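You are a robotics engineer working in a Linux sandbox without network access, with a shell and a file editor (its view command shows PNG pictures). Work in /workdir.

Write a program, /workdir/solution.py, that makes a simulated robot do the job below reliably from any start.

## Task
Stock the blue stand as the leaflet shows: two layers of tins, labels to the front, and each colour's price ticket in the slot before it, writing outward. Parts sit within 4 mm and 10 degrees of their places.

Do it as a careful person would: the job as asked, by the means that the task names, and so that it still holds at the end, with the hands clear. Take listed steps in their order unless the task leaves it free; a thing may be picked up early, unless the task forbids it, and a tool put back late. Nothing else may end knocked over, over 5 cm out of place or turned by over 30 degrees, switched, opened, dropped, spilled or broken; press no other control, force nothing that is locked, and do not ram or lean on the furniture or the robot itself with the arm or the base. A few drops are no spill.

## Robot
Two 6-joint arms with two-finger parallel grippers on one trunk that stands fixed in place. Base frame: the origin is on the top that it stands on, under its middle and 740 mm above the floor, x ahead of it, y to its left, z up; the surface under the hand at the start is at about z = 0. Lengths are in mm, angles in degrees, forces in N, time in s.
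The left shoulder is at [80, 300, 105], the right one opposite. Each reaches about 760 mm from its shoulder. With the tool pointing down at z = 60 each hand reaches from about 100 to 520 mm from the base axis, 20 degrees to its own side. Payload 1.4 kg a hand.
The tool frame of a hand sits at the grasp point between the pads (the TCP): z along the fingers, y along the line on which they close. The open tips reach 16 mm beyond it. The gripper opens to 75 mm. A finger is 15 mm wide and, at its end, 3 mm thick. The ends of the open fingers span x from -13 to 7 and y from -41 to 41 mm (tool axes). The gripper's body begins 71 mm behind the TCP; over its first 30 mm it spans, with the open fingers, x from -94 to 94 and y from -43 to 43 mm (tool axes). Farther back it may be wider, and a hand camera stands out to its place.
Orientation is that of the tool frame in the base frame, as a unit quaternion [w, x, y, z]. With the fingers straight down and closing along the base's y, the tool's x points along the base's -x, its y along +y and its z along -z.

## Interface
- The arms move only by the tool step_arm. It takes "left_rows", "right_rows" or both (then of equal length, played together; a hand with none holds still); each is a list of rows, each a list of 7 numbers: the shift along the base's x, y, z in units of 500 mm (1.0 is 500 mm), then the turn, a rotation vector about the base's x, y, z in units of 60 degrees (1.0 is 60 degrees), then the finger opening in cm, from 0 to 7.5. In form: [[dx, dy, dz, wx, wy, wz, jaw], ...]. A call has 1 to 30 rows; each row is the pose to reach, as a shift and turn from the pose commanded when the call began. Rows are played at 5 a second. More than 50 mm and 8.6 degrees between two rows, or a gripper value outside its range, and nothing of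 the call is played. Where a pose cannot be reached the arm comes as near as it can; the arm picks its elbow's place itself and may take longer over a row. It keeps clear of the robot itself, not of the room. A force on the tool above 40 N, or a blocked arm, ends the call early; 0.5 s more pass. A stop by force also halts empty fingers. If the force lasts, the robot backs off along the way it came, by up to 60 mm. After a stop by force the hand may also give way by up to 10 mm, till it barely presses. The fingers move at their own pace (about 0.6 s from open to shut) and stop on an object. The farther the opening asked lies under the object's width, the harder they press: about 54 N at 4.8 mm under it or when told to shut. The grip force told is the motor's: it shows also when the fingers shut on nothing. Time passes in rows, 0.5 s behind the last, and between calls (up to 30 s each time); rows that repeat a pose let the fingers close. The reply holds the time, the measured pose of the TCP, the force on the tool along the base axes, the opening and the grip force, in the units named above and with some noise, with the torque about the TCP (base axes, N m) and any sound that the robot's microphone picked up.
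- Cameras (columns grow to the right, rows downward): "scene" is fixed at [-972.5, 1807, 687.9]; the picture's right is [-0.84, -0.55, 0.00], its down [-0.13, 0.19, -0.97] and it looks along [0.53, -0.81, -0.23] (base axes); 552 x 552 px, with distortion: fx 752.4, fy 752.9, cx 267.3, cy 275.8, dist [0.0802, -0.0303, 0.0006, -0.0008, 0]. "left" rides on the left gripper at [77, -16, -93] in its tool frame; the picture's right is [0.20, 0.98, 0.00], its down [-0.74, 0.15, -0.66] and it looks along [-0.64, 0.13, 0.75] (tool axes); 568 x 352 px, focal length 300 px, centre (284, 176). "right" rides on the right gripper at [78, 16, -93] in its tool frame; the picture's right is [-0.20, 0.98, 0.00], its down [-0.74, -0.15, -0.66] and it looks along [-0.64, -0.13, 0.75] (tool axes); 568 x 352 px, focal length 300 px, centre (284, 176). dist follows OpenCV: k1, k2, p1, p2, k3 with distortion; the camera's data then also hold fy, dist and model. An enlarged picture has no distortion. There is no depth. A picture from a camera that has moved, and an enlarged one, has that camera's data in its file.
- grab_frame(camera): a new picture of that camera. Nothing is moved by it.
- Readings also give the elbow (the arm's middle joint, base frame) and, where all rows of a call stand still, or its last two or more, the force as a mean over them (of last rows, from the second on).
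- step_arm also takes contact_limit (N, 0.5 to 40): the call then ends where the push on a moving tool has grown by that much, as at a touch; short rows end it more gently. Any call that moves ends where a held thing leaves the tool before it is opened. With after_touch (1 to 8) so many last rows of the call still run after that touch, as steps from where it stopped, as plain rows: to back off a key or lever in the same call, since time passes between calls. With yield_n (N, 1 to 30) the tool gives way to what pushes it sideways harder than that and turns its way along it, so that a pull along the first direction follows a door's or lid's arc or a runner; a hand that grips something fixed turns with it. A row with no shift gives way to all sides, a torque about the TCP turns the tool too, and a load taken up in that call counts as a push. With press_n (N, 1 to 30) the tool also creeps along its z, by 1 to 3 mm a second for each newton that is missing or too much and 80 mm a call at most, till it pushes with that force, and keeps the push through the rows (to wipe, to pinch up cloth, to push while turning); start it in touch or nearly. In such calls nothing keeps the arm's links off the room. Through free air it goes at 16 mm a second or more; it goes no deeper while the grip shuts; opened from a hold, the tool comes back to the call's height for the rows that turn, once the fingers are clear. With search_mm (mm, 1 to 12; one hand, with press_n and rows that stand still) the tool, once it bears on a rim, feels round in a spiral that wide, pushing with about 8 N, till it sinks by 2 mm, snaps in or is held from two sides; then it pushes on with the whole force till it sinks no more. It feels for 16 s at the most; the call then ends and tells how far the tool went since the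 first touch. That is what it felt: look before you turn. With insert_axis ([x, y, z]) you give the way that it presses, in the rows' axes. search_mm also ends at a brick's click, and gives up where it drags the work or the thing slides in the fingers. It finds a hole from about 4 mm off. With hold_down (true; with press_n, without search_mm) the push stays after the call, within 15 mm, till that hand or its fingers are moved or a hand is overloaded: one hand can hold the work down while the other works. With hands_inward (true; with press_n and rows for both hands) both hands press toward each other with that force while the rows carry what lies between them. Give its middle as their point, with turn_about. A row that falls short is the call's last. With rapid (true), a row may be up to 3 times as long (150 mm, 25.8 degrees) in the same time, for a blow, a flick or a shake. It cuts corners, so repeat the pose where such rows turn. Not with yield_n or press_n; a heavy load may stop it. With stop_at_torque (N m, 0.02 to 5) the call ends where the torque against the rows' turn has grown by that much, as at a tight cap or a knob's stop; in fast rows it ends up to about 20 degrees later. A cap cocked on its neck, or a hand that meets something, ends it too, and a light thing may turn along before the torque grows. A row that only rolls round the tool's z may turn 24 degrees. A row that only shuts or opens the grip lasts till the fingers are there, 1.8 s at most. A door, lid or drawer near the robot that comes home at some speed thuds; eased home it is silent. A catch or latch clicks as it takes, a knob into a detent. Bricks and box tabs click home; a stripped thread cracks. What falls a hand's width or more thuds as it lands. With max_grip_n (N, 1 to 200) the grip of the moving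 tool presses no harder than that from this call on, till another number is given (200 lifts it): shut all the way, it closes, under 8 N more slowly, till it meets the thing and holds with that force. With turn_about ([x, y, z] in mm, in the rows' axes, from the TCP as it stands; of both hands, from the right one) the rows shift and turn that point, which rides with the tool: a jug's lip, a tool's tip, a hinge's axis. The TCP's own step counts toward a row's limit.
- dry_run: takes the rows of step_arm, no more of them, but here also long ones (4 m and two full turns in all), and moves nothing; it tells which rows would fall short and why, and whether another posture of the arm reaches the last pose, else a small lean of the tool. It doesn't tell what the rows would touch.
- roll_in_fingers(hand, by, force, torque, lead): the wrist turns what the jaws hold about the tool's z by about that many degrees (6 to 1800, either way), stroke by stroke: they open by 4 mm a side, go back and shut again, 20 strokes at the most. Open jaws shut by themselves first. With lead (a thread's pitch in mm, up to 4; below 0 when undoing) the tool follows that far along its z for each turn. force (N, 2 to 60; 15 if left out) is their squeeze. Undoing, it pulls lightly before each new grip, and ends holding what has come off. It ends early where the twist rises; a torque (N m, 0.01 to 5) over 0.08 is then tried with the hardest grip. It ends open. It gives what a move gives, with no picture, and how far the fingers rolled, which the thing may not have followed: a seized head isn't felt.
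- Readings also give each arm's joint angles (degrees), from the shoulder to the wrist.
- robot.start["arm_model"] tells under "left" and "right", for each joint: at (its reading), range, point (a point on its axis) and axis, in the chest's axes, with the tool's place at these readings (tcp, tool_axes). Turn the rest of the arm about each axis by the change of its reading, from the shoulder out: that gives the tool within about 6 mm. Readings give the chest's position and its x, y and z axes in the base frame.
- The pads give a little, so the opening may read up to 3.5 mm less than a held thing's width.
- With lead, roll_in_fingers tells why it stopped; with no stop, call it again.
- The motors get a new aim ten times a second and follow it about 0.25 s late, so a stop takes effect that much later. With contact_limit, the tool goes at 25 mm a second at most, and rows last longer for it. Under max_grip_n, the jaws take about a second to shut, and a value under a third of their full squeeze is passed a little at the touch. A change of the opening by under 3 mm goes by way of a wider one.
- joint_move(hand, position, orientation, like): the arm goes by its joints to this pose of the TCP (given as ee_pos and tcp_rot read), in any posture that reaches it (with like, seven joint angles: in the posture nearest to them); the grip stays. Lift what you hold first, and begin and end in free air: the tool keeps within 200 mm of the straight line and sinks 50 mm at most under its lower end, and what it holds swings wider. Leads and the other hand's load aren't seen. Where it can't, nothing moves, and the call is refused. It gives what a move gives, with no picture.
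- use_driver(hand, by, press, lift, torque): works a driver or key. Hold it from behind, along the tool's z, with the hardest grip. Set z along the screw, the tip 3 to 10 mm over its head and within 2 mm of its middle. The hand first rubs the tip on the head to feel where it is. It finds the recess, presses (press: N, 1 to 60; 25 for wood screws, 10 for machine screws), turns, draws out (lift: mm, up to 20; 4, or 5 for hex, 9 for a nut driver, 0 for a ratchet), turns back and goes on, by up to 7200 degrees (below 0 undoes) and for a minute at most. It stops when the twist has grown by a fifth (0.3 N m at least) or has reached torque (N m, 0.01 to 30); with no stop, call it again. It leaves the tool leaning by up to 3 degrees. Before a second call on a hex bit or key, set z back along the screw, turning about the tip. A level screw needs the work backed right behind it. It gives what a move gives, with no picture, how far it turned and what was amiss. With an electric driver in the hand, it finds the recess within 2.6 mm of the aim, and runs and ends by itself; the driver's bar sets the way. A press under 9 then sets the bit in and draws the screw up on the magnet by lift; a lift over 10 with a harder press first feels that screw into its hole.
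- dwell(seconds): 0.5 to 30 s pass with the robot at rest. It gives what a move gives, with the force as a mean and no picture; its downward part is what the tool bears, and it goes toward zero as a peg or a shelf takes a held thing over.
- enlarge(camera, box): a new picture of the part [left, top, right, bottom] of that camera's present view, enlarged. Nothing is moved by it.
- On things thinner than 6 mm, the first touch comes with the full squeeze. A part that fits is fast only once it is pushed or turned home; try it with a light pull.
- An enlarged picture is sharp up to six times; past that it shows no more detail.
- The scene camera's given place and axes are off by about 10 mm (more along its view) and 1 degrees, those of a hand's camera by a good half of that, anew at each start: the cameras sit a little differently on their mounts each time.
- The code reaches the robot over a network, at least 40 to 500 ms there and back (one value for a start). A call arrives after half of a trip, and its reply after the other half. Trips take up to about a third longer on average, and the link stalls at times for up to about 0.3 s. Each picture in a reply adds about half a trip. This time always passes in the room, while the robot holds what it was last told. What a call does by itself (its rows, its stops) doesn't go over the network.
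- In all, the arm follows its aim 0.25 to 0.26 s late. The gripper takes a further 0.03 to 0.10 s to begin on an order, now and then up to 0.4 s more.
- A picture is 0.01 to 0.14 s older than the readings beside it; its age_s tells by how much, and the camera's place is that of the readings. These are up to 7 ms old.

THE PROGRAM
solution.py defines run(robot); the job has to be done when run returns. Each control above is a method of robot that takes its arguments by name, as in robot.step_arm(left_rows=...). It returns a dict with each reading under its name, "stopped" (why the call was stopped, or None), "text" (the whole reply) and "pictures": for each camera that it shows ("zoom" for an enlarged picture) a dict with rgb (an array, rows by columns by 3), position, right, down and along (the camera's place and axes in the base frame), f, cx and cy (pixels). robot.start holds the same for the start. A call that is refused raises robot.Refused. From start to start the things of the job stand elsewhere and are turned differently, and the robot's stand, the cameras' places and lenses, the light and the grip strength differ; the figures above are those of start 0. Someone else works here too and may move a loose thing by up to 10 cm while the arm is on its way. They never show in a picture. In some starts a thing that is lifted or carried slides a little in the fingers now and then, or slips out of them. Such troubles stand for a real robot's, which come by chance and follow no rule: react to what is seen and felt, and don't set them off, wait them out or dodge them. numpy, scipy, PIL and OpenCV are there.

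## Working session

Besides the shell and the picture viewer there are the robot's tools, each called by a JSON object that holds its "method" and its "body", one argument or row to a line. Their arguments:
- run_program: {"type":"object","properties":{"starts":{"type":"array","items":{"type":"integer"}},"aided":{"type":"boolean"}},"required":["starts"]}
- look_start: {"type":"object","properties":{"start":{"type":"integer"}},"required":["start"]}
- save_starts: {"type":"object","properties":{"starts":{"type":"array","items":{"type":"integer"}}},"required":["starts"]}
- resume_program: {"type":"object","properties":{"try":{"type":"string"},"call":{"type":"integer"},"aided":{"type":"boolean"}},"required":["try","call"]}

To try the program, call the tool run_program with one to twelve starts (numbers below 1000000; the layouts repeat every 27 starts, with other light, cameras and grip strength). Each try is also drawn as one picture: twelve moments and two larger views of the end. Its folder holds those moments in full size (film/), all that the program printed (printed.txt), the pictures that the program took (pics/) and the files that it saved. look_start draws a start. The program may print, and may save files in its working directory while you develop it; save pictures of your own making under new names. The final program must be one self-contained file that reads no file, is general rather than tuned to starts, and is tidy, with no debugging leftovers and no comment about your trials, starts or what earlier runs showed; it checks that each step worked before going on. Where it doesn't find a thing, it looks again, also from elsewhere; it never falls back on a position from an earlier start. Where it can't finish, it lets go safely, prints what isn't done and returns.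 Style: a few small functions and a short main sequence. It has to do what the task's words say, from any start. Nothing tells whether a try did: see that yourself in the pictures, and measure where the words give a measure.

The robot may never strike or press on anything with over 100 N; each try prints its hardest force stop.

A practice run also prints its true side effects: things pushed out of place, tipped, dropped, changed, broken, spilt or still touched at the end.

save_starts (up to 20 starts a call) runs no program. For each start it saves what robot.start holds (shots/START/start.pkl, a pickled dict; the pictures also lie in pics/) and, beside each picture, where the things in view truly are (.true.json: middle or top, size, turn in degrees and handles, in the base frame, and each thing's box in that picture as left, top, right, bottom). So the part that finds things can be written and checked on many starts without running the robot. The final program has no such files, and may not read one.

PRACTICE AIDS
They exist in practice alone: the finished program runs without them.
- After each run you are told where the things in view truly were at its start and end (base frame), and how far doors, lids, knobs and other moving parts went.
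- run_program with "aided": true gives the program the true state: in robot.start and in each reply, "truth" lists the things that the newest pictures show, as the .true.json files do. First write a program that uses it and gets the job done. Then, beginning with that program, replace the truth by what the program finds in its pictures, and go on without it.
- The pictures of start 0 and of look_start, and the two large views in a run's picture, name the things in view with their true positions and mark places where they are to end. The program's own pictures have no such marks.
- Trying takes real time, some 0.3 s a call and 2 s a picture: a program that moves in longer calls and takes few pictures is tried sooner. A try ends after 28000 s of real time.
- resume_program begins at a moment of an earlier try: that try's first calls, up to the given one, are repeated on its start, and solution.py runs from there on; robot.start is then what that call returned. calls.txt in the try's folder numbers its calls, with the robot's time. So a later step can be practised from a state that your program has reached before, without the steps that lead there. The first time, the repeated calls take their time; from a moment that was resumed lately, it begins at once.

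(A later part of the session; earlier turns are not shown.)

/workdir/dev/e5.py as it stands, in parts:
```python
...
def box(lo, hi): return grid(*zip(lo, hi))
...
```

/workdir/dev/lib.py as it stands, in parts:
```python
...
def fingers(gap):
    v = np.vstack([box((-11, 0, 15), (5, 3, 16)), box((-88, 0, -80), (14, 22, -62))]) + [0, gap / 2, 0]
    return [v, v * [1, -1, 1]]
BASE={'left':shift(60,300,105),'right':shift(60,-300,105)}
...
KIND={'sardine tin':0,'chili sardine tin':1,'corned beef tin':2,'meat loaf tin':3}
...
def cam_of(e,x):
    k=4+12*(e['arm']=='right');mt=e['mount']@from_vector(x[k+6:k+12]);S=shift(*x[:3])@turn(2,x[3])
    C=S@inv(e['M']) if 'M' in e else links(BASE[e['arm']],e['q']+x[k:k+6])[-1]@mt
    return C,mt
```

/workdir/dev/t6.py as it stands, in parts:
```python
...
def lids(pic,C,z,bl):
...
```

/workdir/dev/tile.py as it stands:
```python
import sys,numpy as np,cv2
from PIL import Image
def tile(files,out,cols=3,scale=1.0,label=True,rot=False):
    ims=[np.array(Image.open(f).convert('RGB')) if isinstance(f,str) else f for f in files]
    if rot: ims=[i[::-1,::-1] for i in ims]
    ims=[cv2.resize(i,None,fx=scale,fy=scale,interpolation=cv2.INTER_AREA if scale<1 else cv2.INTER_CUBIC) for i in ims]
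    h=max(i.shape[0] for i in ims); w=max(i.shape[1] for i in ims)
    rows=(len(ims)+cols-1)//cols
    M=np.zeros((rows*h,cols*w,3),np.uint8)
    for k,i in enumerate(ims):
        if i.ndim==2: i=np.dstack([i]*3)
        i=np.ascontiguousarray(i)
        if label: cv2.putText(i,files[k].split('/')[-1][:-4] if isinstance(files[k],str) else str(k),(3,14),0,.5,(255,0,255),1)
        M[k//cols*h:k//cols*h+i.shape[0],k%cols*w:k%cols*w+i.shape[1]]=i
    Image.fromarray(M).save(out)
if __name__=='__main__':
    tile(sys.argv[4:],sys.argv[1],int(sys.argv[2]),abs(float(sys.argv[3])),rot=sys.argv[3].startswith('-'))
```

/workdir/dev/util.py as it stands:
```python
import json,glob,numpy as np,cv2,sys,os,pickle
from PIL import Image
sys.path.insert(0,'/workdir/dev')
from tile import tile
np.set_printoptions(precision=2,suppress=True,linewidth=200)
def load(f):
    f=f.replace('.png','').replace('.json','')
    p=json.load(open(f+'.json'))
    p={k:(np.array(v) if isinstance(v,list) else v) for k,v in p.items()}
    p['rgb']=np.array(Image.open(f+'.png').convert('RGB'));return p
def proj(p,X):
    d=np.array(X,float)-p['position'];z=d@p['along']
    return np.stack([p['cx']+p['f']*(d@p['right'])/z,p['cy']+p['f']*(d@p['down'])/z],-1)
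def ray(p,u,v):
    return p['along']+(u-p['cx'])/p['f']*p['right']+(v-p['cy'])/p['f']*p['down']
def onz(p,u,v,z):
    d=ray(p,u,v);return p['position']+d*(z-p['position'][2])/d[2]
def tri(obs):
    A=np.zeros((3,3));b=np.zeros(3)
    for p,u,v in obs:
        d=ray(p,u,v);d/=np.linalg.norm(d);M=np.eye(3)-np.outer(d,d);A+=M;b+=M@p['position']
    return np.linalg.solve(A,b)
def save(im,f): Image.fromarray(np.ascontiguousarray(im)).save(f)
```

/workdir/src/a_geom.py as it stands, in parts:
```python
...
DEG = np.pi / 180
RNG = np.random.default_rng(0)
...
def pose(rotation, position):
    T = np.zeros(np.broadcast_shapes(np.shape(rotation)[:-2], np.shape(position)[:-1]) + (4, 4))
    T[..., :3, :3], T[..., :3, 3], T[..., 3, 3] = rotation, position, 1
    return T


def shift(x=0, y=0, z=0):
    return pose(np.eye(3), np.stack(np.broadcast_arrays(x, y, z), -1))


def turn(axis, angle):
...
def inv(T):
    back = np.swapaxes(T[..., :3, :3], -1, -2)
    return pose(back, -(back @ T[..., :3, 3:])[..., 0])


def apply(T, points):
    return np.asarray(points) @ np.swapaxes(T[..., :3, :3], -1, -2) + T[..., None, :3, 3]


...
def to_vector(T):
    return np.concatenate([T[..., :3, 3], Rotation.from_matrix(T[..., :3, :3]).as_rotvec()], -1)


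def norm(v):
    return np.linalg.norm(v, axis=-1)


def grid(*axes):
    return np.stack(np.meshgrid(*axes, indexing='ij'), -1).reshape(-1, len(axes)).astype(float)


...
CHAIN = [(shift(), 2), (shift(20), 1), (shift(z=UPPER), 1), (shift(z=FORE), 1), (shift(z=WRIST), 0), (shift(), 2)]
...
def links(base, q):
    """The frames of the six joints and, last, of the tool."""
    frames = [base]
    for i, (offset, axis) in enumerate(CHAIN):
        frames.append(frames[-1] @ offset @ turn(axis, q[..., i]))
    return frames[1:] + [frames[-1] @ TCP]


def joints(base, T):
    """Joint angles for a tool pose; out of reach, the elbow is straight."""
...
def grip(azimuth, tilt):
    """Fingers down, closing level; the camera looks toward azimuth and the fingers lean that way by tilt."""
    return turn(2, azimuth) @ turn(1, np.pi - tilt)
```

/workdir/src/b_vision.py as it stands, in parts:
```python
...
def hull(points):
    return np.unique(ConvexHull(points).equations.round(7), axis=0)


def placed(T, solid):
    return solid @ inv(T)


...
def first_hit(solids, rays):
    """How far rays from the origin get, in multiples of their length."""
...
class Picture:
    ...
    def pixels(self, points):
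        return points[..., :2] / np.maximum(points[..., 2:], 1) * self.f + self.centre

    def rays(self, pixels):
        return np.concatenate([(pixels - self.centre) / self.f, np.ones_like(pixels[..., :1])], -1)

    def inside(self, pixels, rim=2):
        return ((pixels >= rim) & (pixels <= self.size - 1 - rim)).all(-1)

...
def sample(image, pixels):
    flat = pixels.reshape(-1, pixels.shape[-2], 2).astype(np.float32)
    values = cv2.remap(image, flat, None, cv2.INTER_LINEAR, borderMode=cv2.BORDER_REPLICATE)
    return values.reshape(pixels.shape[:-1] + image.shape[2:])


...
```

View /workdir/dev/a.png

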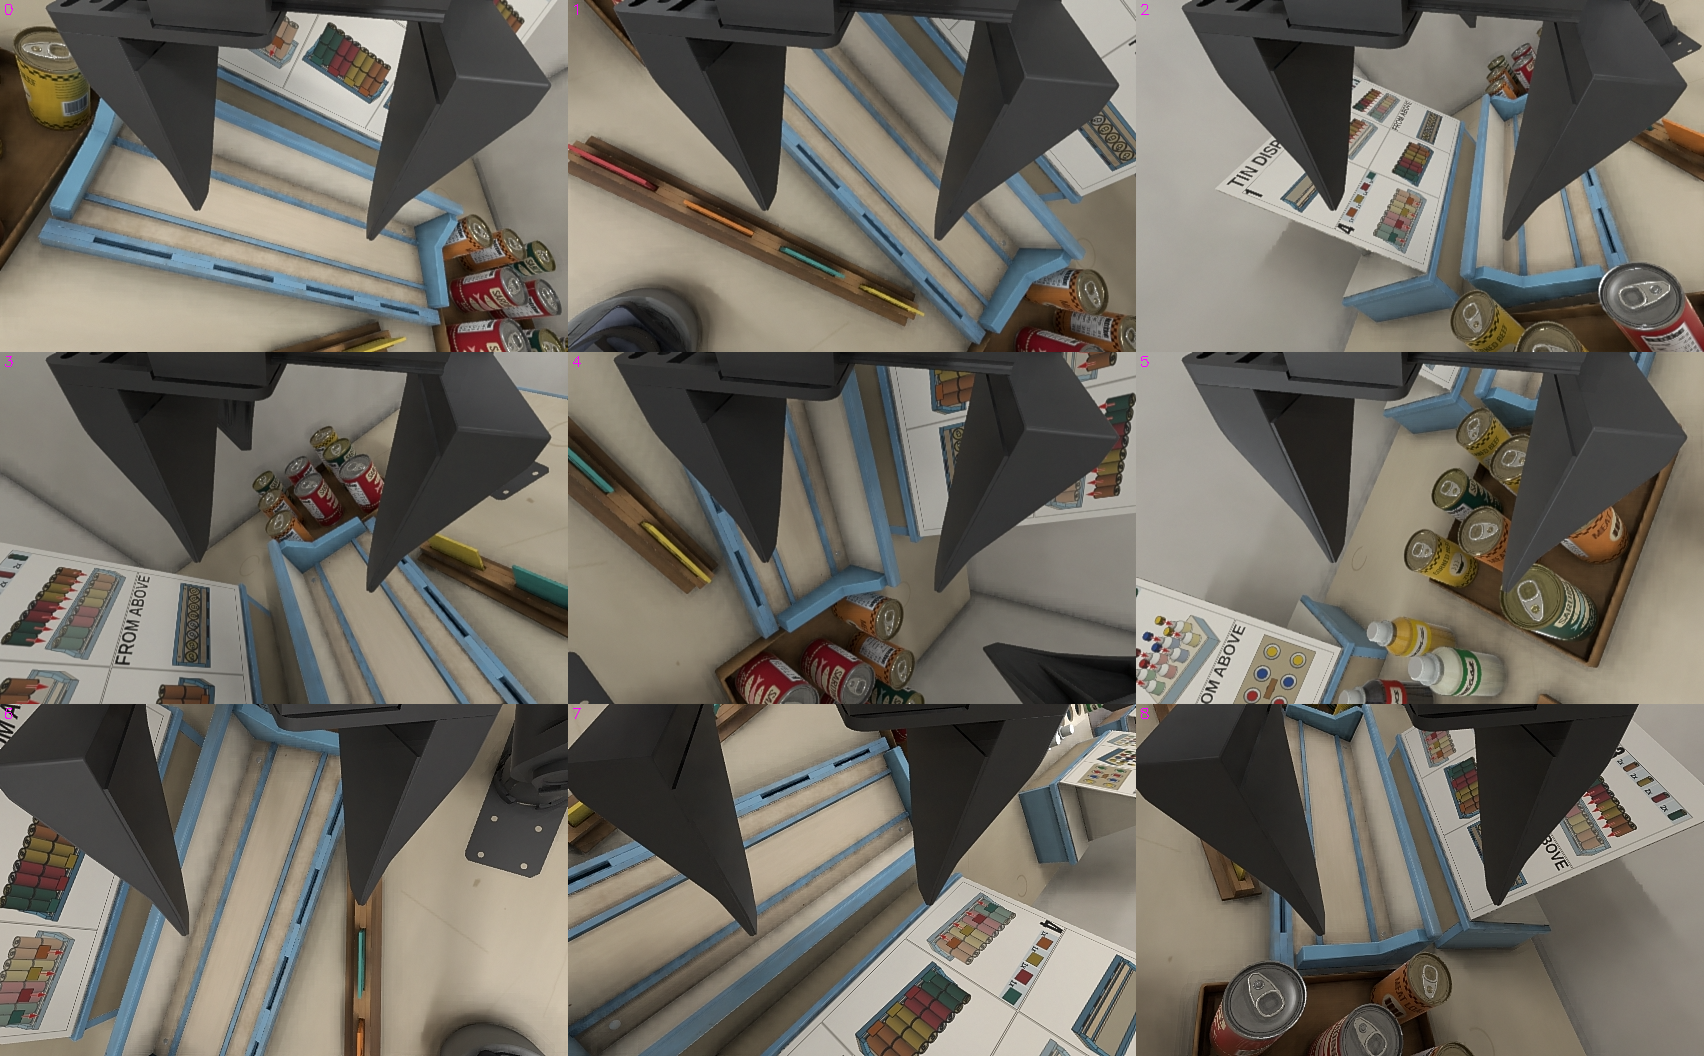

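```bash
cd /workdir; export OMP_NUM_THREADS=1; cat dev/t7.py | head -30; cat > dev/u1.py <<'E'
from lib import *
def torque(base,q):
    F=links(base,q);G=apply(F[-1],[[-44,0,-110]])[:,0]
    return np.stack([(np.cross(G-f[:,:3,3],[0,0,-1])*f[:,:3,a]).sum(1) for f,(o,a) in zip(F,CHAIN)],1)
R=[]
for d in sorted(glob.glob('runs/009*/cal.pkl')):
    x,L=pickle.load(open(d,'rb'))
    for a in ('left','right'):
        E=[e for e in L if e['arm']==a];q=np.array([e['q'] for e in E]);aim=np.array([e['aim'] for e in E]);pr=np.array([e['prev'] for e in E])
        lag=(aim-q)/DEG;dr=np.sign(aim-pr);tq=torque(BASE[a],q)/300;row=[]
        for j in range(6):
            k=(abs(aim-pr)[:,j]>2*DEG)&(abs(lag).max(1)<3)
            A=np.c_[np.ones(len(q)),tq[:,j],dr[:,j]][k];c=np.linalg.solve(A.T@A+1e-3*np.eye(3),A.T@lag[k,j]);row.append(np.r_[c,(lag[k,j]-A@c).std()*np.sqrt(k.sum()/(k.sum()-3))])
        R.append(row)
R=np.array(R);print('const,torque,dir,resid\nmean\n',R.mean(0),'\nsd\n',R.std(0))
E
python3 dev/u1.py
```

```text
from lib import *
OBS=[o for o in pickle.load(open('dev/lids.pkl','rb')) if o[3][2]>.55]
side=[[] for k in range(4)];lid=[[] for k in range(4)];cur=None
A,Z=np.meshgrid(np.arange(-180,180,1.)*DEG,np.arange(46,-46,-.5));Nn=np.stack([-np.cos(A),-np.sin(A),0*A],-1);XS=Nn*26.6;XS[...,2]=Z
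g=np.arange(32,-32,-.4);XL=grid(g,g,[41]).reshape(len(g),len(g),3)
for d,n,t,l,C in OBS:
    if d!=cur: cur=d;x,Lc=pickle.load(open(d,'rb'));L=pickle.load(open(d.replace('cal','log'),'rb'))
    pic=Picture(L[n]['pic']);T=shift(l[0],l[1],47)@turn(2,(t['yaw']+90)*DEG+x[3]);M=inv(C)@T;k=KIND[t['name']]
    if norm(M[:3,3])>380: continue
    mt=cam_of(Lc[n],x)[1];bl=[placed(inv(mt),hull(f)) for f in fingers(75)]
    eye=inv(M)[:3,3];P=apply(M,XS.reshape(-1,3));uv=pic.pixels(P)
    v=eye-XS.reshape(-1,3);ok=((v*Nn.reshape(-1,3)).sum(1)/norm(v)>.3)&pic.inside(uv)&np.isinf(first_hit(bl,pic.rays(uv)))
    for o in OBS:
        if o[0]==d and o[1]==n and o[3] is not l:
            ok&=first_hit([placed(inv(C)@shift(o[3][0],o[3][1],47),hull(box((-25,-25,-44),(25,25,44))))],pic.rays(uv))>P[:,2]
    im=sample(pic.rgb,uv.reshape(A.shape+(2,)));im[~ok.reshape(A.shape)]=np.nan;side[k].append(im.astype(np.float16))
    lid[k].append(sample(pic.rgb,pic.pixels(apply(M,XL.reshape(-1,3))).reshape(len(g),len(g),2)))
import warnings;warnings.simplefilter('ignore')
S=[np.nan_to_num(np.nanmedian(np.array(s,np.float32),0)) for s in side];LL=[np.median(s,0) for s in lid];print([len(s) for s in side])
pickle.dump((S,LL),open('dev/tex.pkl','wb'))
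ims=[]
for s,l in zip(S,LL):
    im=np.zeros((184,360+160,3));im[:,:360]=s;im[:160,360:]=l;im=cv2.resize((im*1.2).clip(0,255).astype(np.uint8),None,fx=2,fy=2,interpolation=cv2.INTER_CUBIC)
    for a in range(0,720,60): cv2.line(im,(a,0),(a,8),(255,0,255))
    ims.append(im)
tile(ims,'dev/a.png',1,1.2,label=False)
const,torque,dir,resid
mean
 [[ 0.02  0.    0.17  0.28]
 [-0.02  0.08  0.17  0.23]
 [-0.02 -0.04  0.24  0.3 ]
 [ 0.03 -0.03  0.22  0.3 ]
 [ 0.   -0.31  0.2   0.23]
 [ 0.01 -0.    0.19  0.32]] 
sd
 [[0.09 0.   0.09 0.11]
 [0.21 0.31 0.07 0.08]
 [0.78 0.82 0.06 0.13]
 [0.19 1.02 0.08 0.09]
 [0.08 1.33 0.08 0.07]
 [0.11 0.   0.09 0.1 ]]
```

```bash
cd /workdir; export OMP_NUM_THREADS=1; cat > dev/u2.py <<'E'
from lib import *
S,LL=pickle.load(open('dev/tex.pkl','rb'));NOSE=[-70,-29,0,31];ims=[]
for l,n in zip(LL,NOSE):
    best=None
    l=cv2.warpAffine(l,cv2.getRotationMatrix2D((80,80),-n,1),(160,160));ims.append(l)
ims.append(np.mean(ims,0))
out=[]
for l in ims:
    im=cv2.resize(((l-50)*1.8).clip(0,255).astype(np.uint8),None,fx=2.2,fy=2.2,interpolation=cv2.INTER_CUBIC);out.append(im)
tile(out,'dev/a.png',5,1,label=False)
g=ims[-1].mean(-1);print('x from +30 (top) to -30, y 0..14 step 1.2')
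for i in range(14,150,3): print('%5.1f'%(32-.4*i),' '.join('%3d'%v for v in (g[i,80:120:3]+g[i,80:40:-3])/2))
E
python3 dev/u2.py
```

```text
x from +30 (top) to -30, y 0..14 step 1.2
 26.4  62  62  61  60  58  57  57  58  60  64  66  69  72  75
 25.2  77  77  77  76  73  69  66  63  60  60  61  62  65  68
 24.0  86  86  85  84  84  82  79  75  71  65  61  60  59  62
 22.8  88  88  87  87  87  87  86  86  82  77  72  66  61  60
 21.6  90  90  90  90  89  89  88  87  87  86  82  76  70  64
 20.4  94  94  94  94  93  92  91  90  89  87  87  84  79  73
 19.2  96  96  96  96  96  96  95  94  92  90  89  87  86  81
 18.0  96  96  96  96  96  96  96  96  95  93  91  89  88  86
 16.8 101 100  99  98  97  97  96  97  96  96  95  92  90  87
 15.6 109 108 107 104 102 100  98  96  96  97  96  95  93  90
 14.4 117 118 118 117 113 108 103  98  95  95  97  96  95  93
 13.2 108 109 111 114 114 113 109 103  97  94  95  96  96  95
 12.0  97  98 100 103 107 109 110 108 100  96  95  95  96  97
 10.8  94  95  95  98 102 105 107 109 103  98  95  95  96  97
  9.6  91  91  92  94  98 104 105 106 105  99  95  94  95  96
  8.4  89  88  89  91  95 102 105 104 104  99  95  94  95  95
  7.2  88  88  88  89  94 100 103 103 104  99  94  93  94  95
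  6.0  91  90  89  89  93 100 102 103 104 100  94  93  94  95
  4.8  93  92  91  90  95 102 103 103 104  99  94  93  94  95
  3.6  93  92  91  91  98 105 106 105 105  99  94  93  94  95
  2.4  93  92  92  95 102 111 110 110 106 100  93  93  94  95
  1.2  96  96  98 104 114 118 115 113 107  99  93  92  94  95
  0.0 110 111 116 120 122 123 122 114 106  97  92  92  94  95
 -1.2 124 125 126 127 126 127 125 114 105  96  92  92  94  95
 -2.4 129 128 128 130 132 134 129 114 104  96  91  92  94  95
 -3.6 136 136 137 137 139 138 128 114 103  95  91  93  94  95
 -4.8 138 138 139 139 140 138 127 112 101  94  92  93  94  94
 -6.0 134 135 137 138 139 137 125 110 100  93  92  93  94  94
 -7.2 124 125 130 136 139 136 122 108  98  93  91  92  94  94
 -8.4 112 114 121 131 136 132 117 105  96  92  91  92  93  95
 -9.6 106 110 118 126 132 126 112 100  93  91  91  92  94  95
-10.8 107 111 119 125 128 119 107  96  92  90  90  93  94  95
-12.0 111 116 122 127 123 113 101  93  90  89  91  93  95  95
-13.2 123 125 128 126 120 108  96  91  89  89  92  94  94  94
-14.4 132 132 133 128 114 103  93  91  89  91  93  94  93  92
-15.6 138 137 134 125 110  98  93  91  91  92  93  93  91  89
-16.8 139 138 130 116 104  96  94  92  92  92  92  90  88  85
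-18.0 133 131 119 106  99  95  93  92  91  91  89  87  84  81
-19.2 115 111 103  99  95  93  91  91  89  87  86  83  80  76
-20.4  97  97  95  94  92  90  89  87  86  83  81  79  75  72
-21.6  90  90  89  89  87  85  84  82  80  78  75  72  71  70
-22.8  84  83  82  82  81  79  78  77  74  72  70  70  70  71
-24.0  76  76  75  75  74  73  73  71  71  69  69  70  71  73
-25.2  69  69  69  68  68  69  70  70  72  73  73  74  72  72
-26.4  70  70  70  69  69  70  74  75  76  76  75  75  73  72
-27.6  72  71  69  68  69  69  71  73  74  77  75  74  73  69
```

View /workdir/dev/a.png

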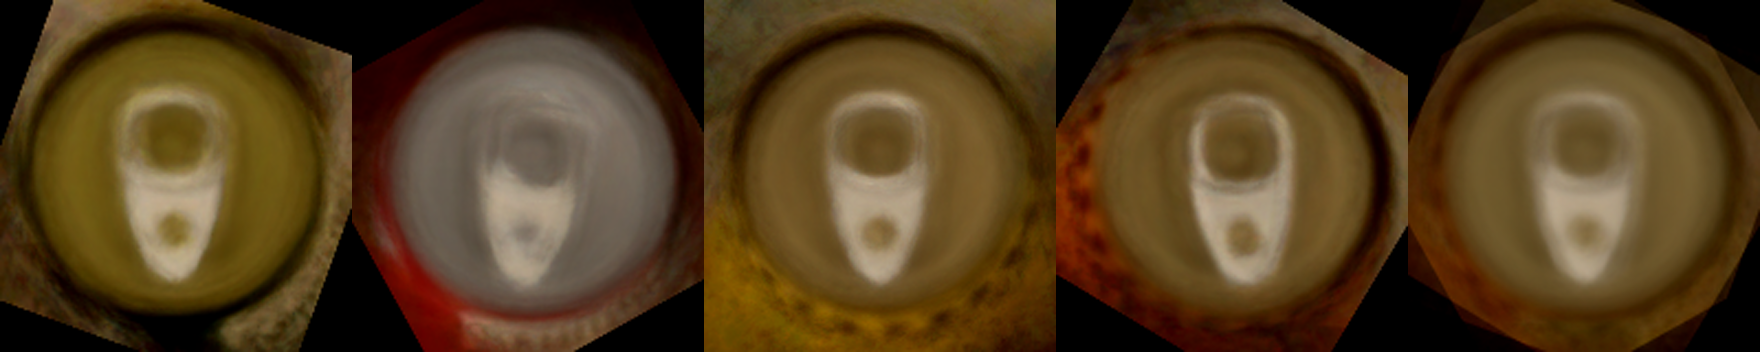

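```bash
cd /workdir; export OMP_NUM_THREADS=1; cat > dev/u3.py <<'E'
from lib import *
OBS=[o for o in pickle.load(open('dev/lids.pkl','rb')) if o[3][2]>.5];cur=None;NOSE=np.array([-70,-29,0,31])*DEG;out=[[] for k in range(4)]
g=np.arange(30,-30,-.5);XL=grid(g,g,[41])
for d,n,t,l,C in OBS:
    if d!=cur: cur=d;x,Lc=pickle.load(open(d,'rb'));L=pickle.load(open(d.replace('cal','log'),'rb'))
    k=KIND[t['name']];T=shift(l[0],l[1],47)@turn(2,(t['yaw']+90)*DEG+x[3]+NOSE[k]);M=inv(C)@T
    if norm(M[:3,3])>300: continue
    pic=Picture(L[n]['pic']);out[k].append(sample(pic.rgb,pic.pixels(apply(M,XL)).reshape(120,120,2)).clip(0,255).astype(np.uint8))
print([len(o) for o in out])
tile([o[i*len(o)//24] for o in out for i in range(24)],'dev/a.png',12,1.1,label=False)
E
python3 dev/u3.py; ls runs/007_start4/pics/*left.png | wc -l; python3 dev/tile.py dev/b.png 3 -1 $(ls runs/007_start4/pics/*left.png | sed -n '10p;13p;16p;19p;22p;25p')
```

```text
[19, 48, 24, 22]
31
```

View /workdir/dev/a.png

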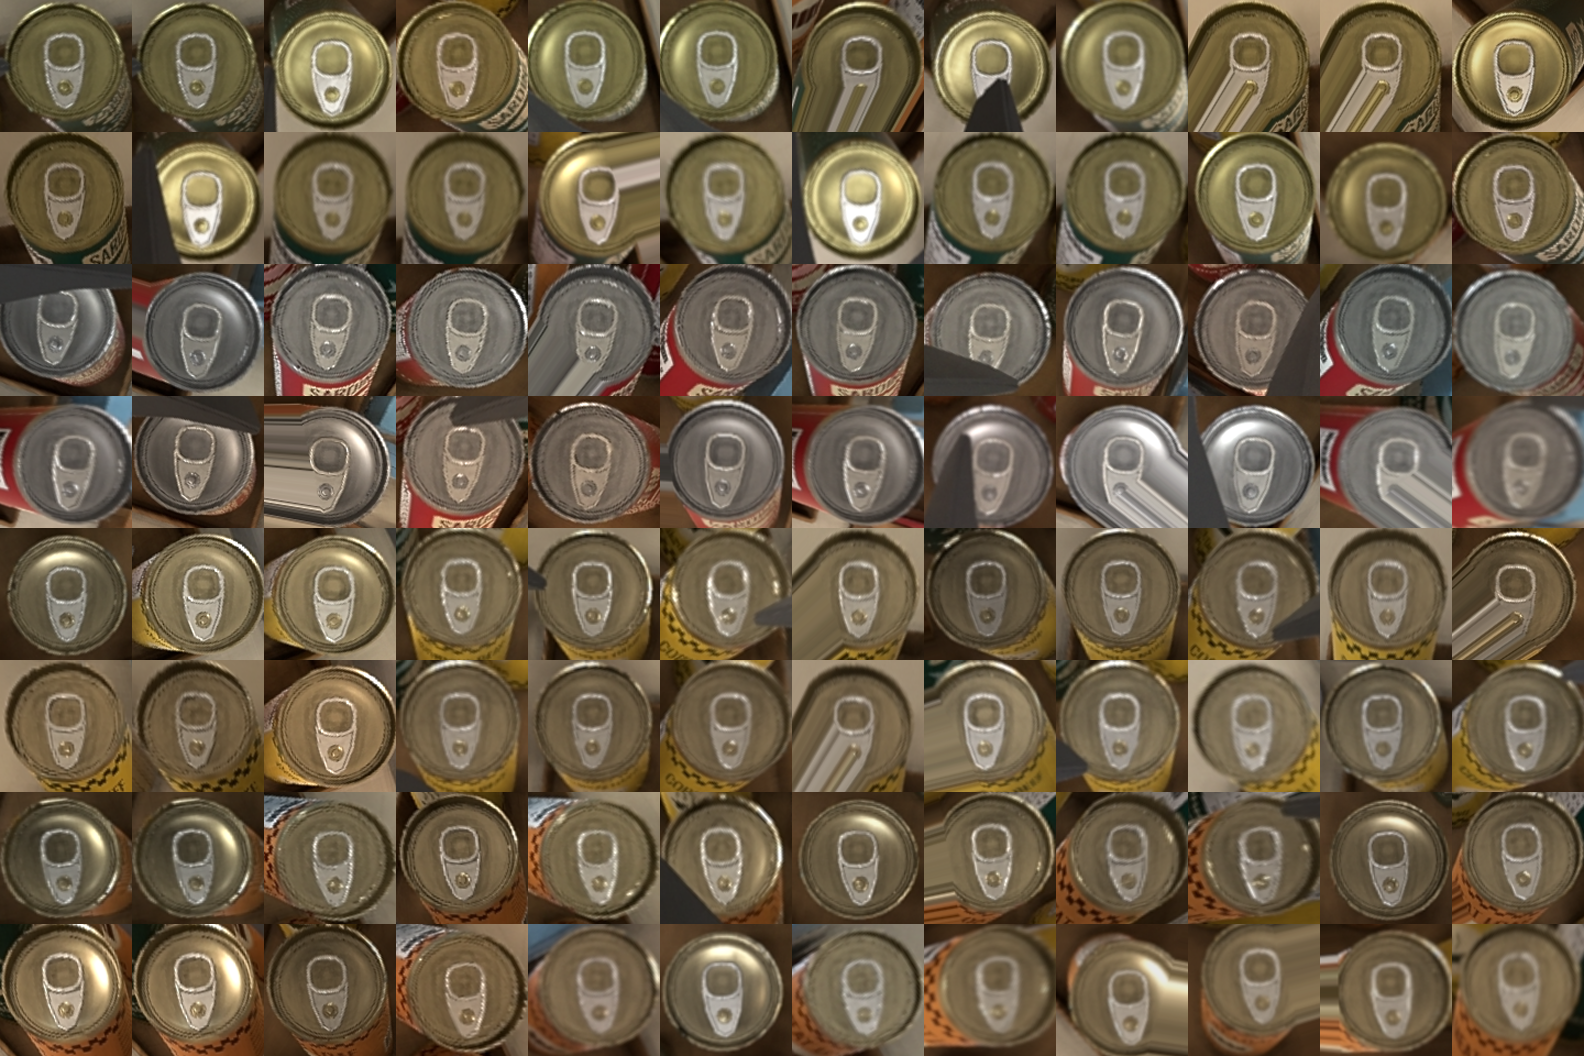

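View /workdir/dev/b.png

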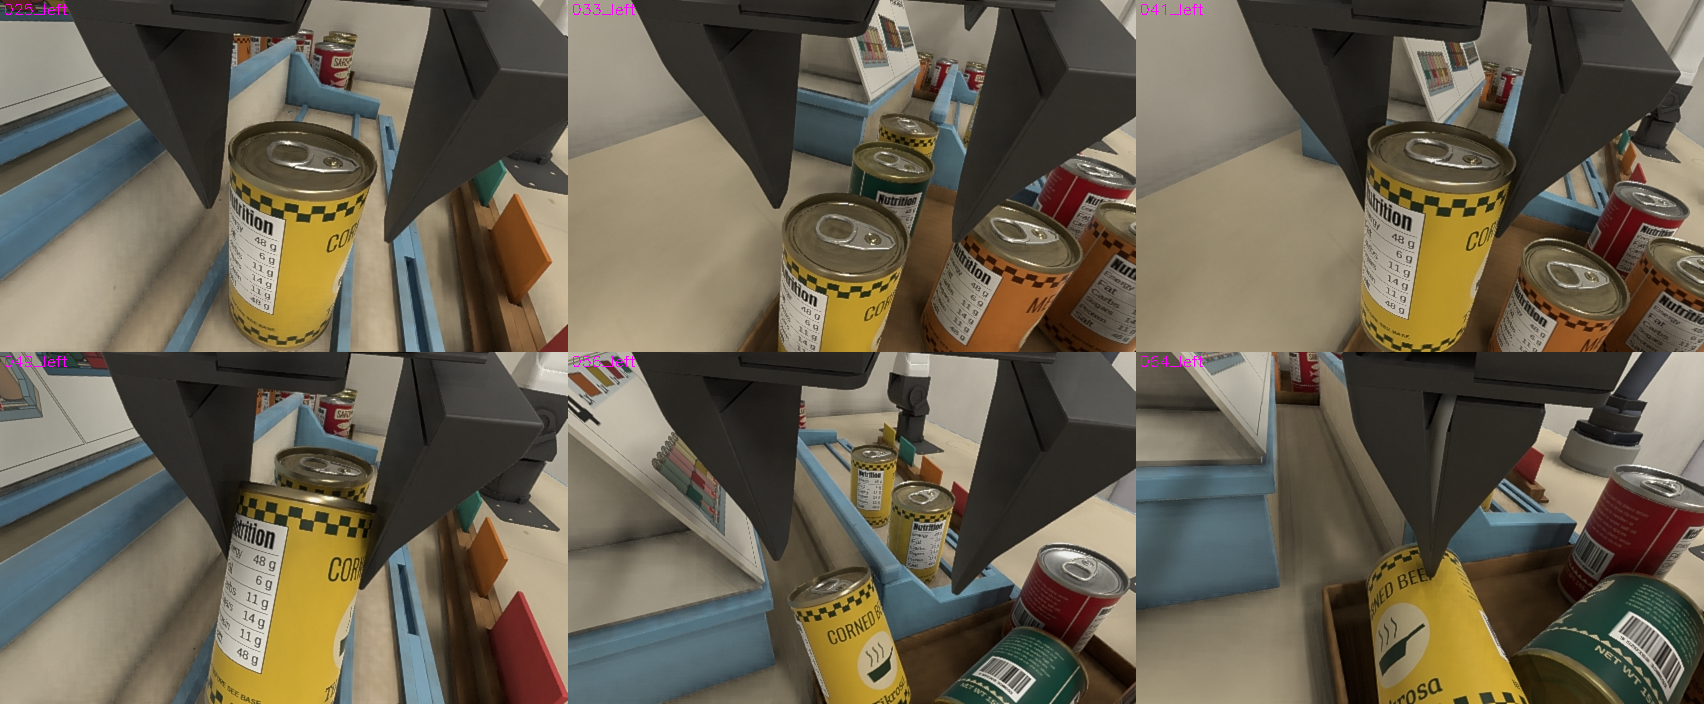

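```bash
cd /workdir; export OMP_NUM_THREADS=1; ls shots | tr '\n' ' '; ls shots/0 shots/0/pics; python3 - <<'E'
import json,glob,numpy as np
np.set_printoptions(precision=0,suppress=True,linewidth=200)
for s in sorted(map(int,[d.split('/')[1] for d in glob.glob('shots/*')])):
    T={}
    for f in glob.glob(f'shots/{s}/pics/*.true.json'):
        t=json.load(open(f));t=t['things'] if isinstance(t,dict) else t
        for a in t: T[tuple(a['centre'])]=a
    tin=np.array([a['centre'][:2] for a in T.values() if 'tin' in a['name']]);tk=np.array([a['centre'][:2]+[a['yaw']] for a in T.values() if 'ticket' in a['name']])
    L,R=tin[tin[:,1]>0],tin[tin[:,1]<0]
    print(s,len(L),L.min(0),L.max(0),len(R),R.min(0),R.max(0),'tk',tk.min(0) if len(tk) else '',tk.max(0) if len(tk) else '',[ (a['name'],a['centre']) for a in T.values() if 'ti' not in a['name']])
E
```

```text
0 1 10 11 12 13 14 15 16 17 18 19 2 20 21 22 23 24 25 26 3 34 4 5 6 8 9 shots/0:
pics
start.pkl

shots/0/pics:
000_left.json
000_left.png
000_left.true.json
000_right.json
000_right.png
000_right.true.json
000_scene.json
000_scene.png
000_scene.true.json
0 7 [220. 235.] [375. 406.] 6 [ 209. -499.] [ 359. -331.] tk [  94. -156.  -72.] [188. 128. -72.] []
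1 6 [241. 249.] [395. 419.] 7 [ 257. -509.] [ 410. -338.] tk [ 143. -248.  -96.] [176.  50. -96.] []
2 6 [228. 127.] [388. 303.] 7 [ 207. -607.] [ 368. -429.] tk [ 152. -303.  -99.] [201.  -8. -99.] []
3 6 [265. 330.] [424. 505.] 7 [ 226. -404.] [ 376. -236.] tk [ 102.  -96. -107.] [ 190.  190. -107.] []
4 6 [249. 225.] [398. 391.] 7 [ 322. -507.] [ 473. -338.] tk [ 146. -245.  -99.] [191.  50. -99.] []
5 8 [245. 325.] [399. 495.] 7 [ 232. -404.] [ 386. -231.] tk [ 124.   -8. -107.] [ 124.   -8. -107.] []
6 7 [186. 149.] [341. 320.] 7 [ 189. -605.] [ 340. -435.] tk [ 151. -230.  -91.] [155. -30. -91.] []
8 7 [294. 150.] [448. 320.] 6 [ 215. -610.] [ 365. -442.] tk [ 177. -199.  -96.] [209.  98. -96.] []
9 6 [262. 121.] [442. 314.] 7 [ 260. -604.] [ 419. -427.] tk [ 149. -336.  -90.] [150. -37. -90.] []
10 6 [232. 232.] [386. 402.] 7 [ 174. -506.] [ 335. -329.] tk [ 147. -211.  -94.] [170.  86. -94.] []
11 7 [260. 254.] [411. 423.] 6 [ 213. -504.] [ 362. -336.] tk [ 122. -147.  -80.] [172. 148. -80.] []
12 8 [186. 141.] [337. 309.] 5 [ 219. -595.] [ 370. -427.] tk [ 172. -318.  -93.] [185. -19. -93.] []
13 6 [231. 176.] [389. 350.] 7 [ 214. -555.] [ 375. -376.] tk [ 147. -223.  -87.] [162.  76. -87.] []
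14 7 [337. 228.] [491. 399.] 6 [ 186. -505.] [ 343. -322.] tk [ 170. -207.  -93.] [186.  92. -93.] []
15 6 [207. 150.] [356. 316.] 7 [ 198. -603.] [ 356. -427.] tk [ 169. -271.  -93.] [185.  27. -93.] []
16 6 [218. 129.] [390. 315.] 7 [ 259. -603.] [ 421. -423.] tk [ 156. -310.  -95.] [181. -12. -95.] []
17 6 [232. 242.] [381. 409.] 7 [ 189. -504.] [ 340. -336.] tk [ 140. -202.  -80.] [190.  93. -80.] []
18 7 [316. 171.] [490. 360.] 6 [ 213. -554.] [ 362. -386.] tk [ 162. -249.  -94.] [182.  49. -94.] []
19 7 [218. 246.] [373. 417.] 6 [ 176. -503.] [ 326. -335.] tk [ 137. -204.  -87.] [153.  94. -87.] []
20 6 [238. 135.] [404. 316.] 7 [ 196. -606.] [ 351. -435.] tk [ 161. -323.  -84.] [192. -26. -84.] []
21 6 [195. 245.] [365. 409.] 7 [ 206. -505.] [ 356. -336.] tk [ 157. -180.  -93.] [171. 118. -93.] []
22 7 [309. 226.] [463. 397.] 6 [ 176. -501.] [ 327. -333.] tk [ 207. -228.  -90.] [208.  71. -90.] []
23 6 [307. 194.] [456. 361.] 7 [ 164. -553.] [ 320. -379.] tk [ 143. -260.  -94.] [163.  38. -94.] []
24 6 [210. 149.] [360. 316.] 7 [ 146. -594.] [ 299. -424.] tk [ 190. -264.  -89.] [196.  34. -89.] []
25 7 [200. 330.] [368. 513.] 7 [ 244. -401.] [ 393. -233.] tk [ 104.  -99. -104.] [ 128.   -2. -104.] []
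26 7 [210. 234.] [362. 402.] 6 [ 213. -504.] [ 362. -336.] tk [ 167. -237.  -84.] [197.  60. -84.] []
34 6 [283. 349.] [436. 519.] 7 [ 295. -407.] [ 445. -237.] tk [ 113. -130. -102.] [ 175.  163. -102.] []
```

```bash
cd /workdir; export OMP_NUM_THREADS=1; cat > dev/u4.py <<'E'
from lib import *
import warnings;warnings.simplefilter('ignore')
xs,ys=np.arange(450,-400,-3.),np.arange(800,-750,-3.);ims=[]
for d in sorted(glob.glob('runs/009*/cal.pkl')):
    x,Lc=pickle.load(open(d,'rb'));L=pickle.load(open(d.replace('cal','log'),'rb'));S=shift(*x[:3])@turn(2,x[3]);A=[]
    for e,ec in zip(L,Lc):
        C,mt=cam_of(ec,x);pic=Picture(e['pic']);P=apply(inv(C)@S,grid(xs,ys,[0]));uv=pic.pixels(P);bl=[placed(inv(mt),hull(f)) for f in fingers(75)]+[placed(inv(mt),hull(box((-90,-60,-105),(0,60,-72))))]
        ok=pic.inside(uv)&(P[:,2]>30)&(norm(P)<900);ok[ok]=np.isinf(first_hit(bl,pic.rays(uv[ok])))
        im=sample(pic.rgb,uv.reshape(len(xs),len(ys),2));im[~ok.reshape(im.shape[:2])]=np.nan;A.append(im)
    im=np.nan_to_num(np.nanmedian(A,0)*1.2).clip(0,255).astype(np.uint8)
    for X in range(-400,450,100):
        for Y in range(-700,800,100): cv2.circle(im,(int((800-Y)/3),int((450-X)/3)),1 if X or Y else 3,(255,0,255),-1)
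    ims.append(im);print(d,x[:2])
tile(ims,'dev/a.png',3,1.1)
E
python3 dev/u4.py
```

```text
runs/009_start0/cal.pkl [308.47 -59.28]
runs/009_start14/cal.pkl [306.18 -42.84]
runs/009_start16/cal.pkl [ 320.53 -141.  ]
runs/009_start18/cal.pkl [ 316.49 -109.3 ]
runs/009_start2/cal.pkl [ 299.36 -149.39]
runs/009_start21/cal.pkl [294.72 -46.85]
runs/009_start24/cal.pkl [ 303.99 -161.43]
runs/009_start6/cal.pkl [ 312.24 -143.23]
runs/009_start9/cal.pkl [ 317.68 -149.06]
```

View /workdir/dev/a.png

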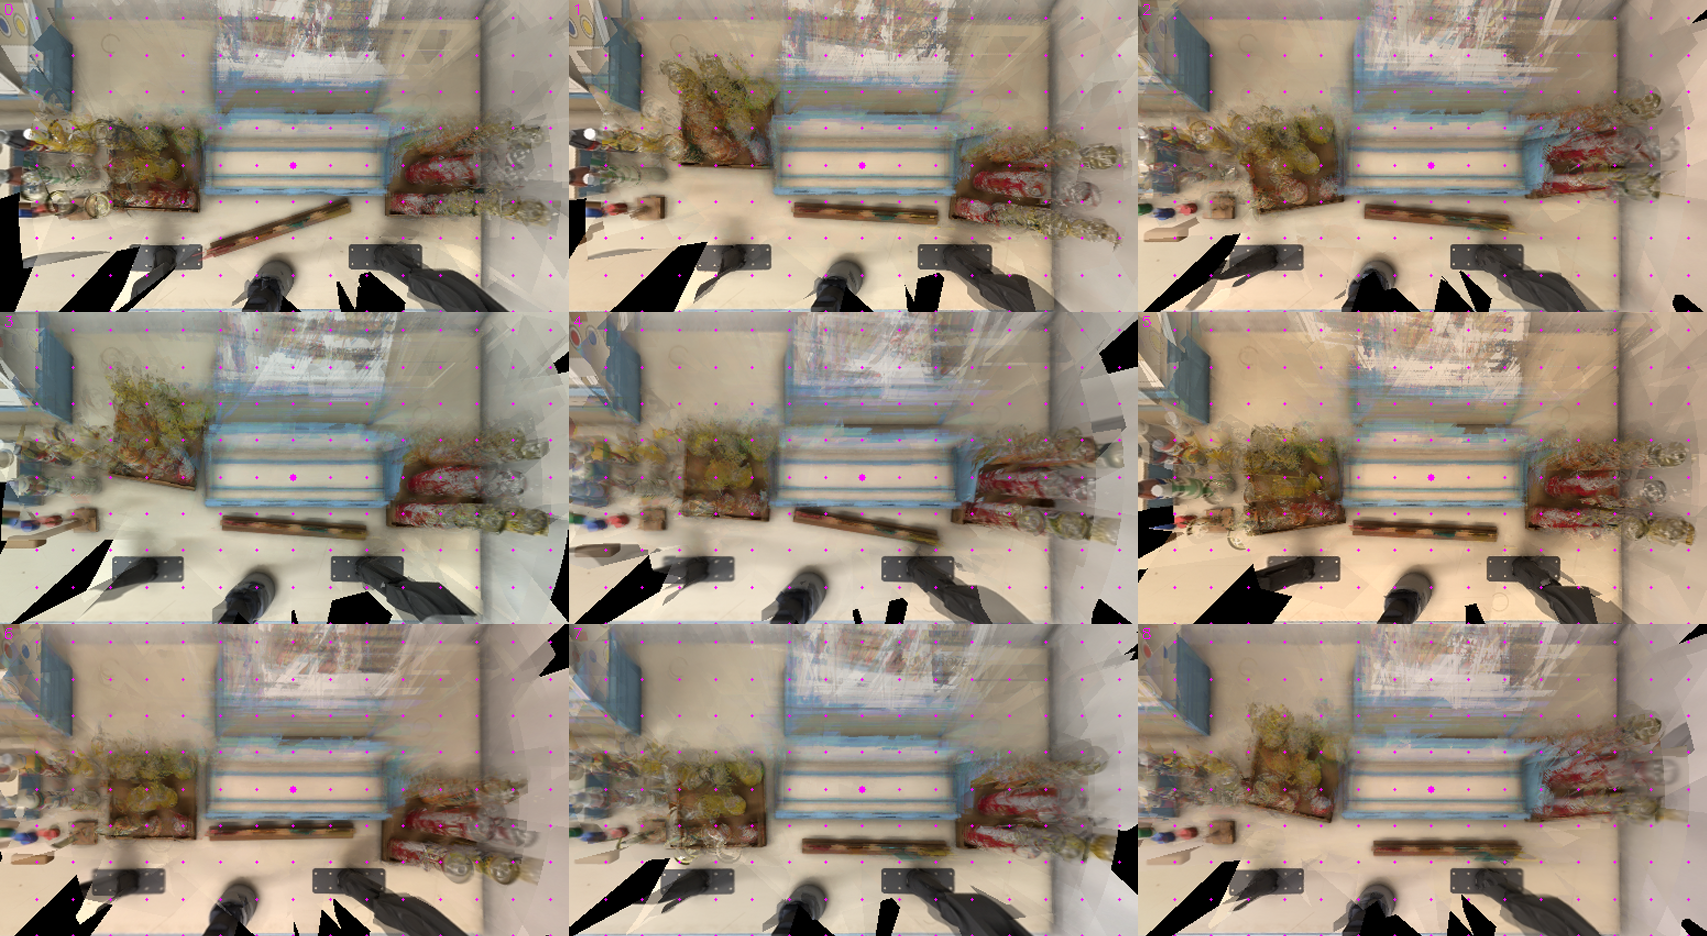

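```bash
cd /workdir; export OMP_NUM_THREADS=1; cat > dev/u5.py <<'E'
from lib import *
import warnings;warnings.simplefilter('ignore')
V=[]
for d in sorted(glob.glob('runs/009*/cal.pkl'))[:5]:
    x,Lc=pickle.load(open(d,'rb'));L=pickle.load(open(d.replace('cal','log'),'rb'));S=shift(*x[:3])@turn(2,x[3])
    for e,ec in zip(L,Lc):
        C,mt=cam_of(ec,x);pic=Picture(e['pic']);bl=[placed(inv(mt),hull(f)) for f in fingers(75)]+[placed(inv(mt),hull(box((-90,-60,-105),(0,60,-72))))]
        free=np.isinf(first_hit(bl,pic.rays(grid(np.arange(0,568,4),np.arange(0,352,4))))).reshape(142,88).T.astype(np.float32);V.append((inv(C)@S,pic,free))
def stack(X,shape):
    A=[]
    for M,pic,free in V:
        P=apply(M,X);uv=pic.pixels(P);ok=pic.inside(uv)&(P[:,2]>30)&(norm(P)<600)
        if ok.mean()<.05: continue
        ok=ok.reshape(shape)&(sample(free,uv.reshape(shape+(2,))/4)>.9);im=sample(pic.rgb,uv.reshape(shape+(2,)));im[~ok]=np.nan;A.append(im)
    return np.array(A)
def plane(x0,a,ss,ys):
    g=grid(ss,ys);return np.c_[x0+g[:,0]*np.sin(a*DEG),g[:,1],100+g[:,0]*np.cos(a*DEG)],(len(ss),len(ys))
def cost(x0,a):
    A=stack(*plane(x0,a,np.arange(0,160,8.),np.arange(-150,150,8.)));A=A/A.sum(-1,keepdims=True);return np.nanmean(abs(A-np.nanmedian(A,0)))
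best=min((cost(x,a),x,a) for x in range(120,260,15) for a in range(10,55,8));print(best)
best=min((cost(x,a),x,a) for x in best[1]+np.arange(-8,9,4) for a in best[2]+np.arange(-4,5,2));print(best)
im=np.nan_to_num(np.nanmedian(stack(*plane(best[1],best[2],np.arange(350,-120,-1.),np.arange(330,-330,-1.))),0)).clip(0,255).astype(np.uint8)
for s in range(-100,350,50):
    for y in range(-300,301,50): cv2.circle(im,(330-y,350-s),2 if s or y else 5,(255,0,255),-1)
save(im,'dev/a.png')
E
python3 dev/u5.py
```

```text
(np.float32(0.008604931), 150, 34)
(np.float32(0.0082648415), np.int64(150), np.int64(32))
```

View /workdir/dev/a.png

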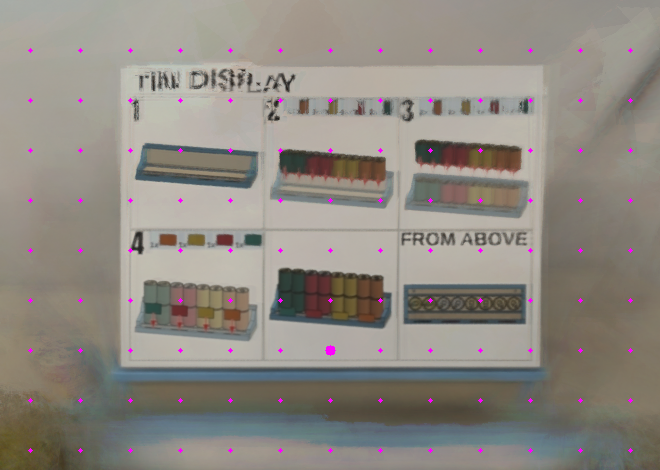

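```bash
cd /workdir; cat > dev/e6.py <<'E'
import pickle
def run(robot):
    LOG=[]
    for name,side in (('left',1),('right',-1)):
        base=shift(60,300*side,105)
        def rd(o):
            w,*v=o[name+'_tcp_rot'];return joints(base,pose(Rotation.from_quat(v+[w]).as_matrix(),o[name+'_ee_pos']))
        aim=[rd(robot.start)]
        def go(q,n,hold=0,ease=True):
            s=np.arange(1,n+1)/n
            if ease: s=s*s*(3-2*s)
            s=np.r_[s,[1]*hold];P=links(base,aim[0]+s[:,None]*(q-aim[0]))[-1];A=links(base,aim[0])[-1]
            rows=np.c_[(P[:,:3,3]-A[:3,3])/500,to_vector(P@inv(A))[:,3:]/DEG/60,[7.5]*len(P)]
            o=robot.step_arm(**{name+'_rows':rows.tolist()});LOG.append((name,n,hold,q,rd(o),o['t'],np.array(o[name+'_joint angles'])));aim[0]=q
            if o['stopped']: print(o['stopped'])
        T=shift(z=30)@links(base,aim[0])[-1];go(joints(base,T),5);sw=aim[0][0]
        go(joints(base,shift(*(np.array([-25*np.cos(sw),-25*np.sin(sw),60])+T[:3,3]))@grip(sw,25*DEG)),10)
        go(np.array([sw/DEG,-25,85,80,0,0])*DEG,25);go(np.array([0,-25,85,80,0,0])*DEG,25)
        q0=joints(base,shift(270,120*side,200)@grip(-90*DEG*side,25*DEG));go(q0,28)
        for k in range(70):
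            size=[.15,.4,1,3][k%4];n=[1,2,4,8][k%4]*(1+(k>35))
            go(aim[0]+RNG.normal(0,size*DEG,6)+(q0-aim[0])*(k%4==3),n,hold=2*(k%8>3))
            if k%10==9: go(aim[0],5)
        go(np.array([0,-25,85,80,0,0])*DEG,28)
    pickle.dump(LOG,open('log.pkl','wb'))
E
cat src/a_geom.py dev/e6.py > solution.py
```

```text
(no output)
```

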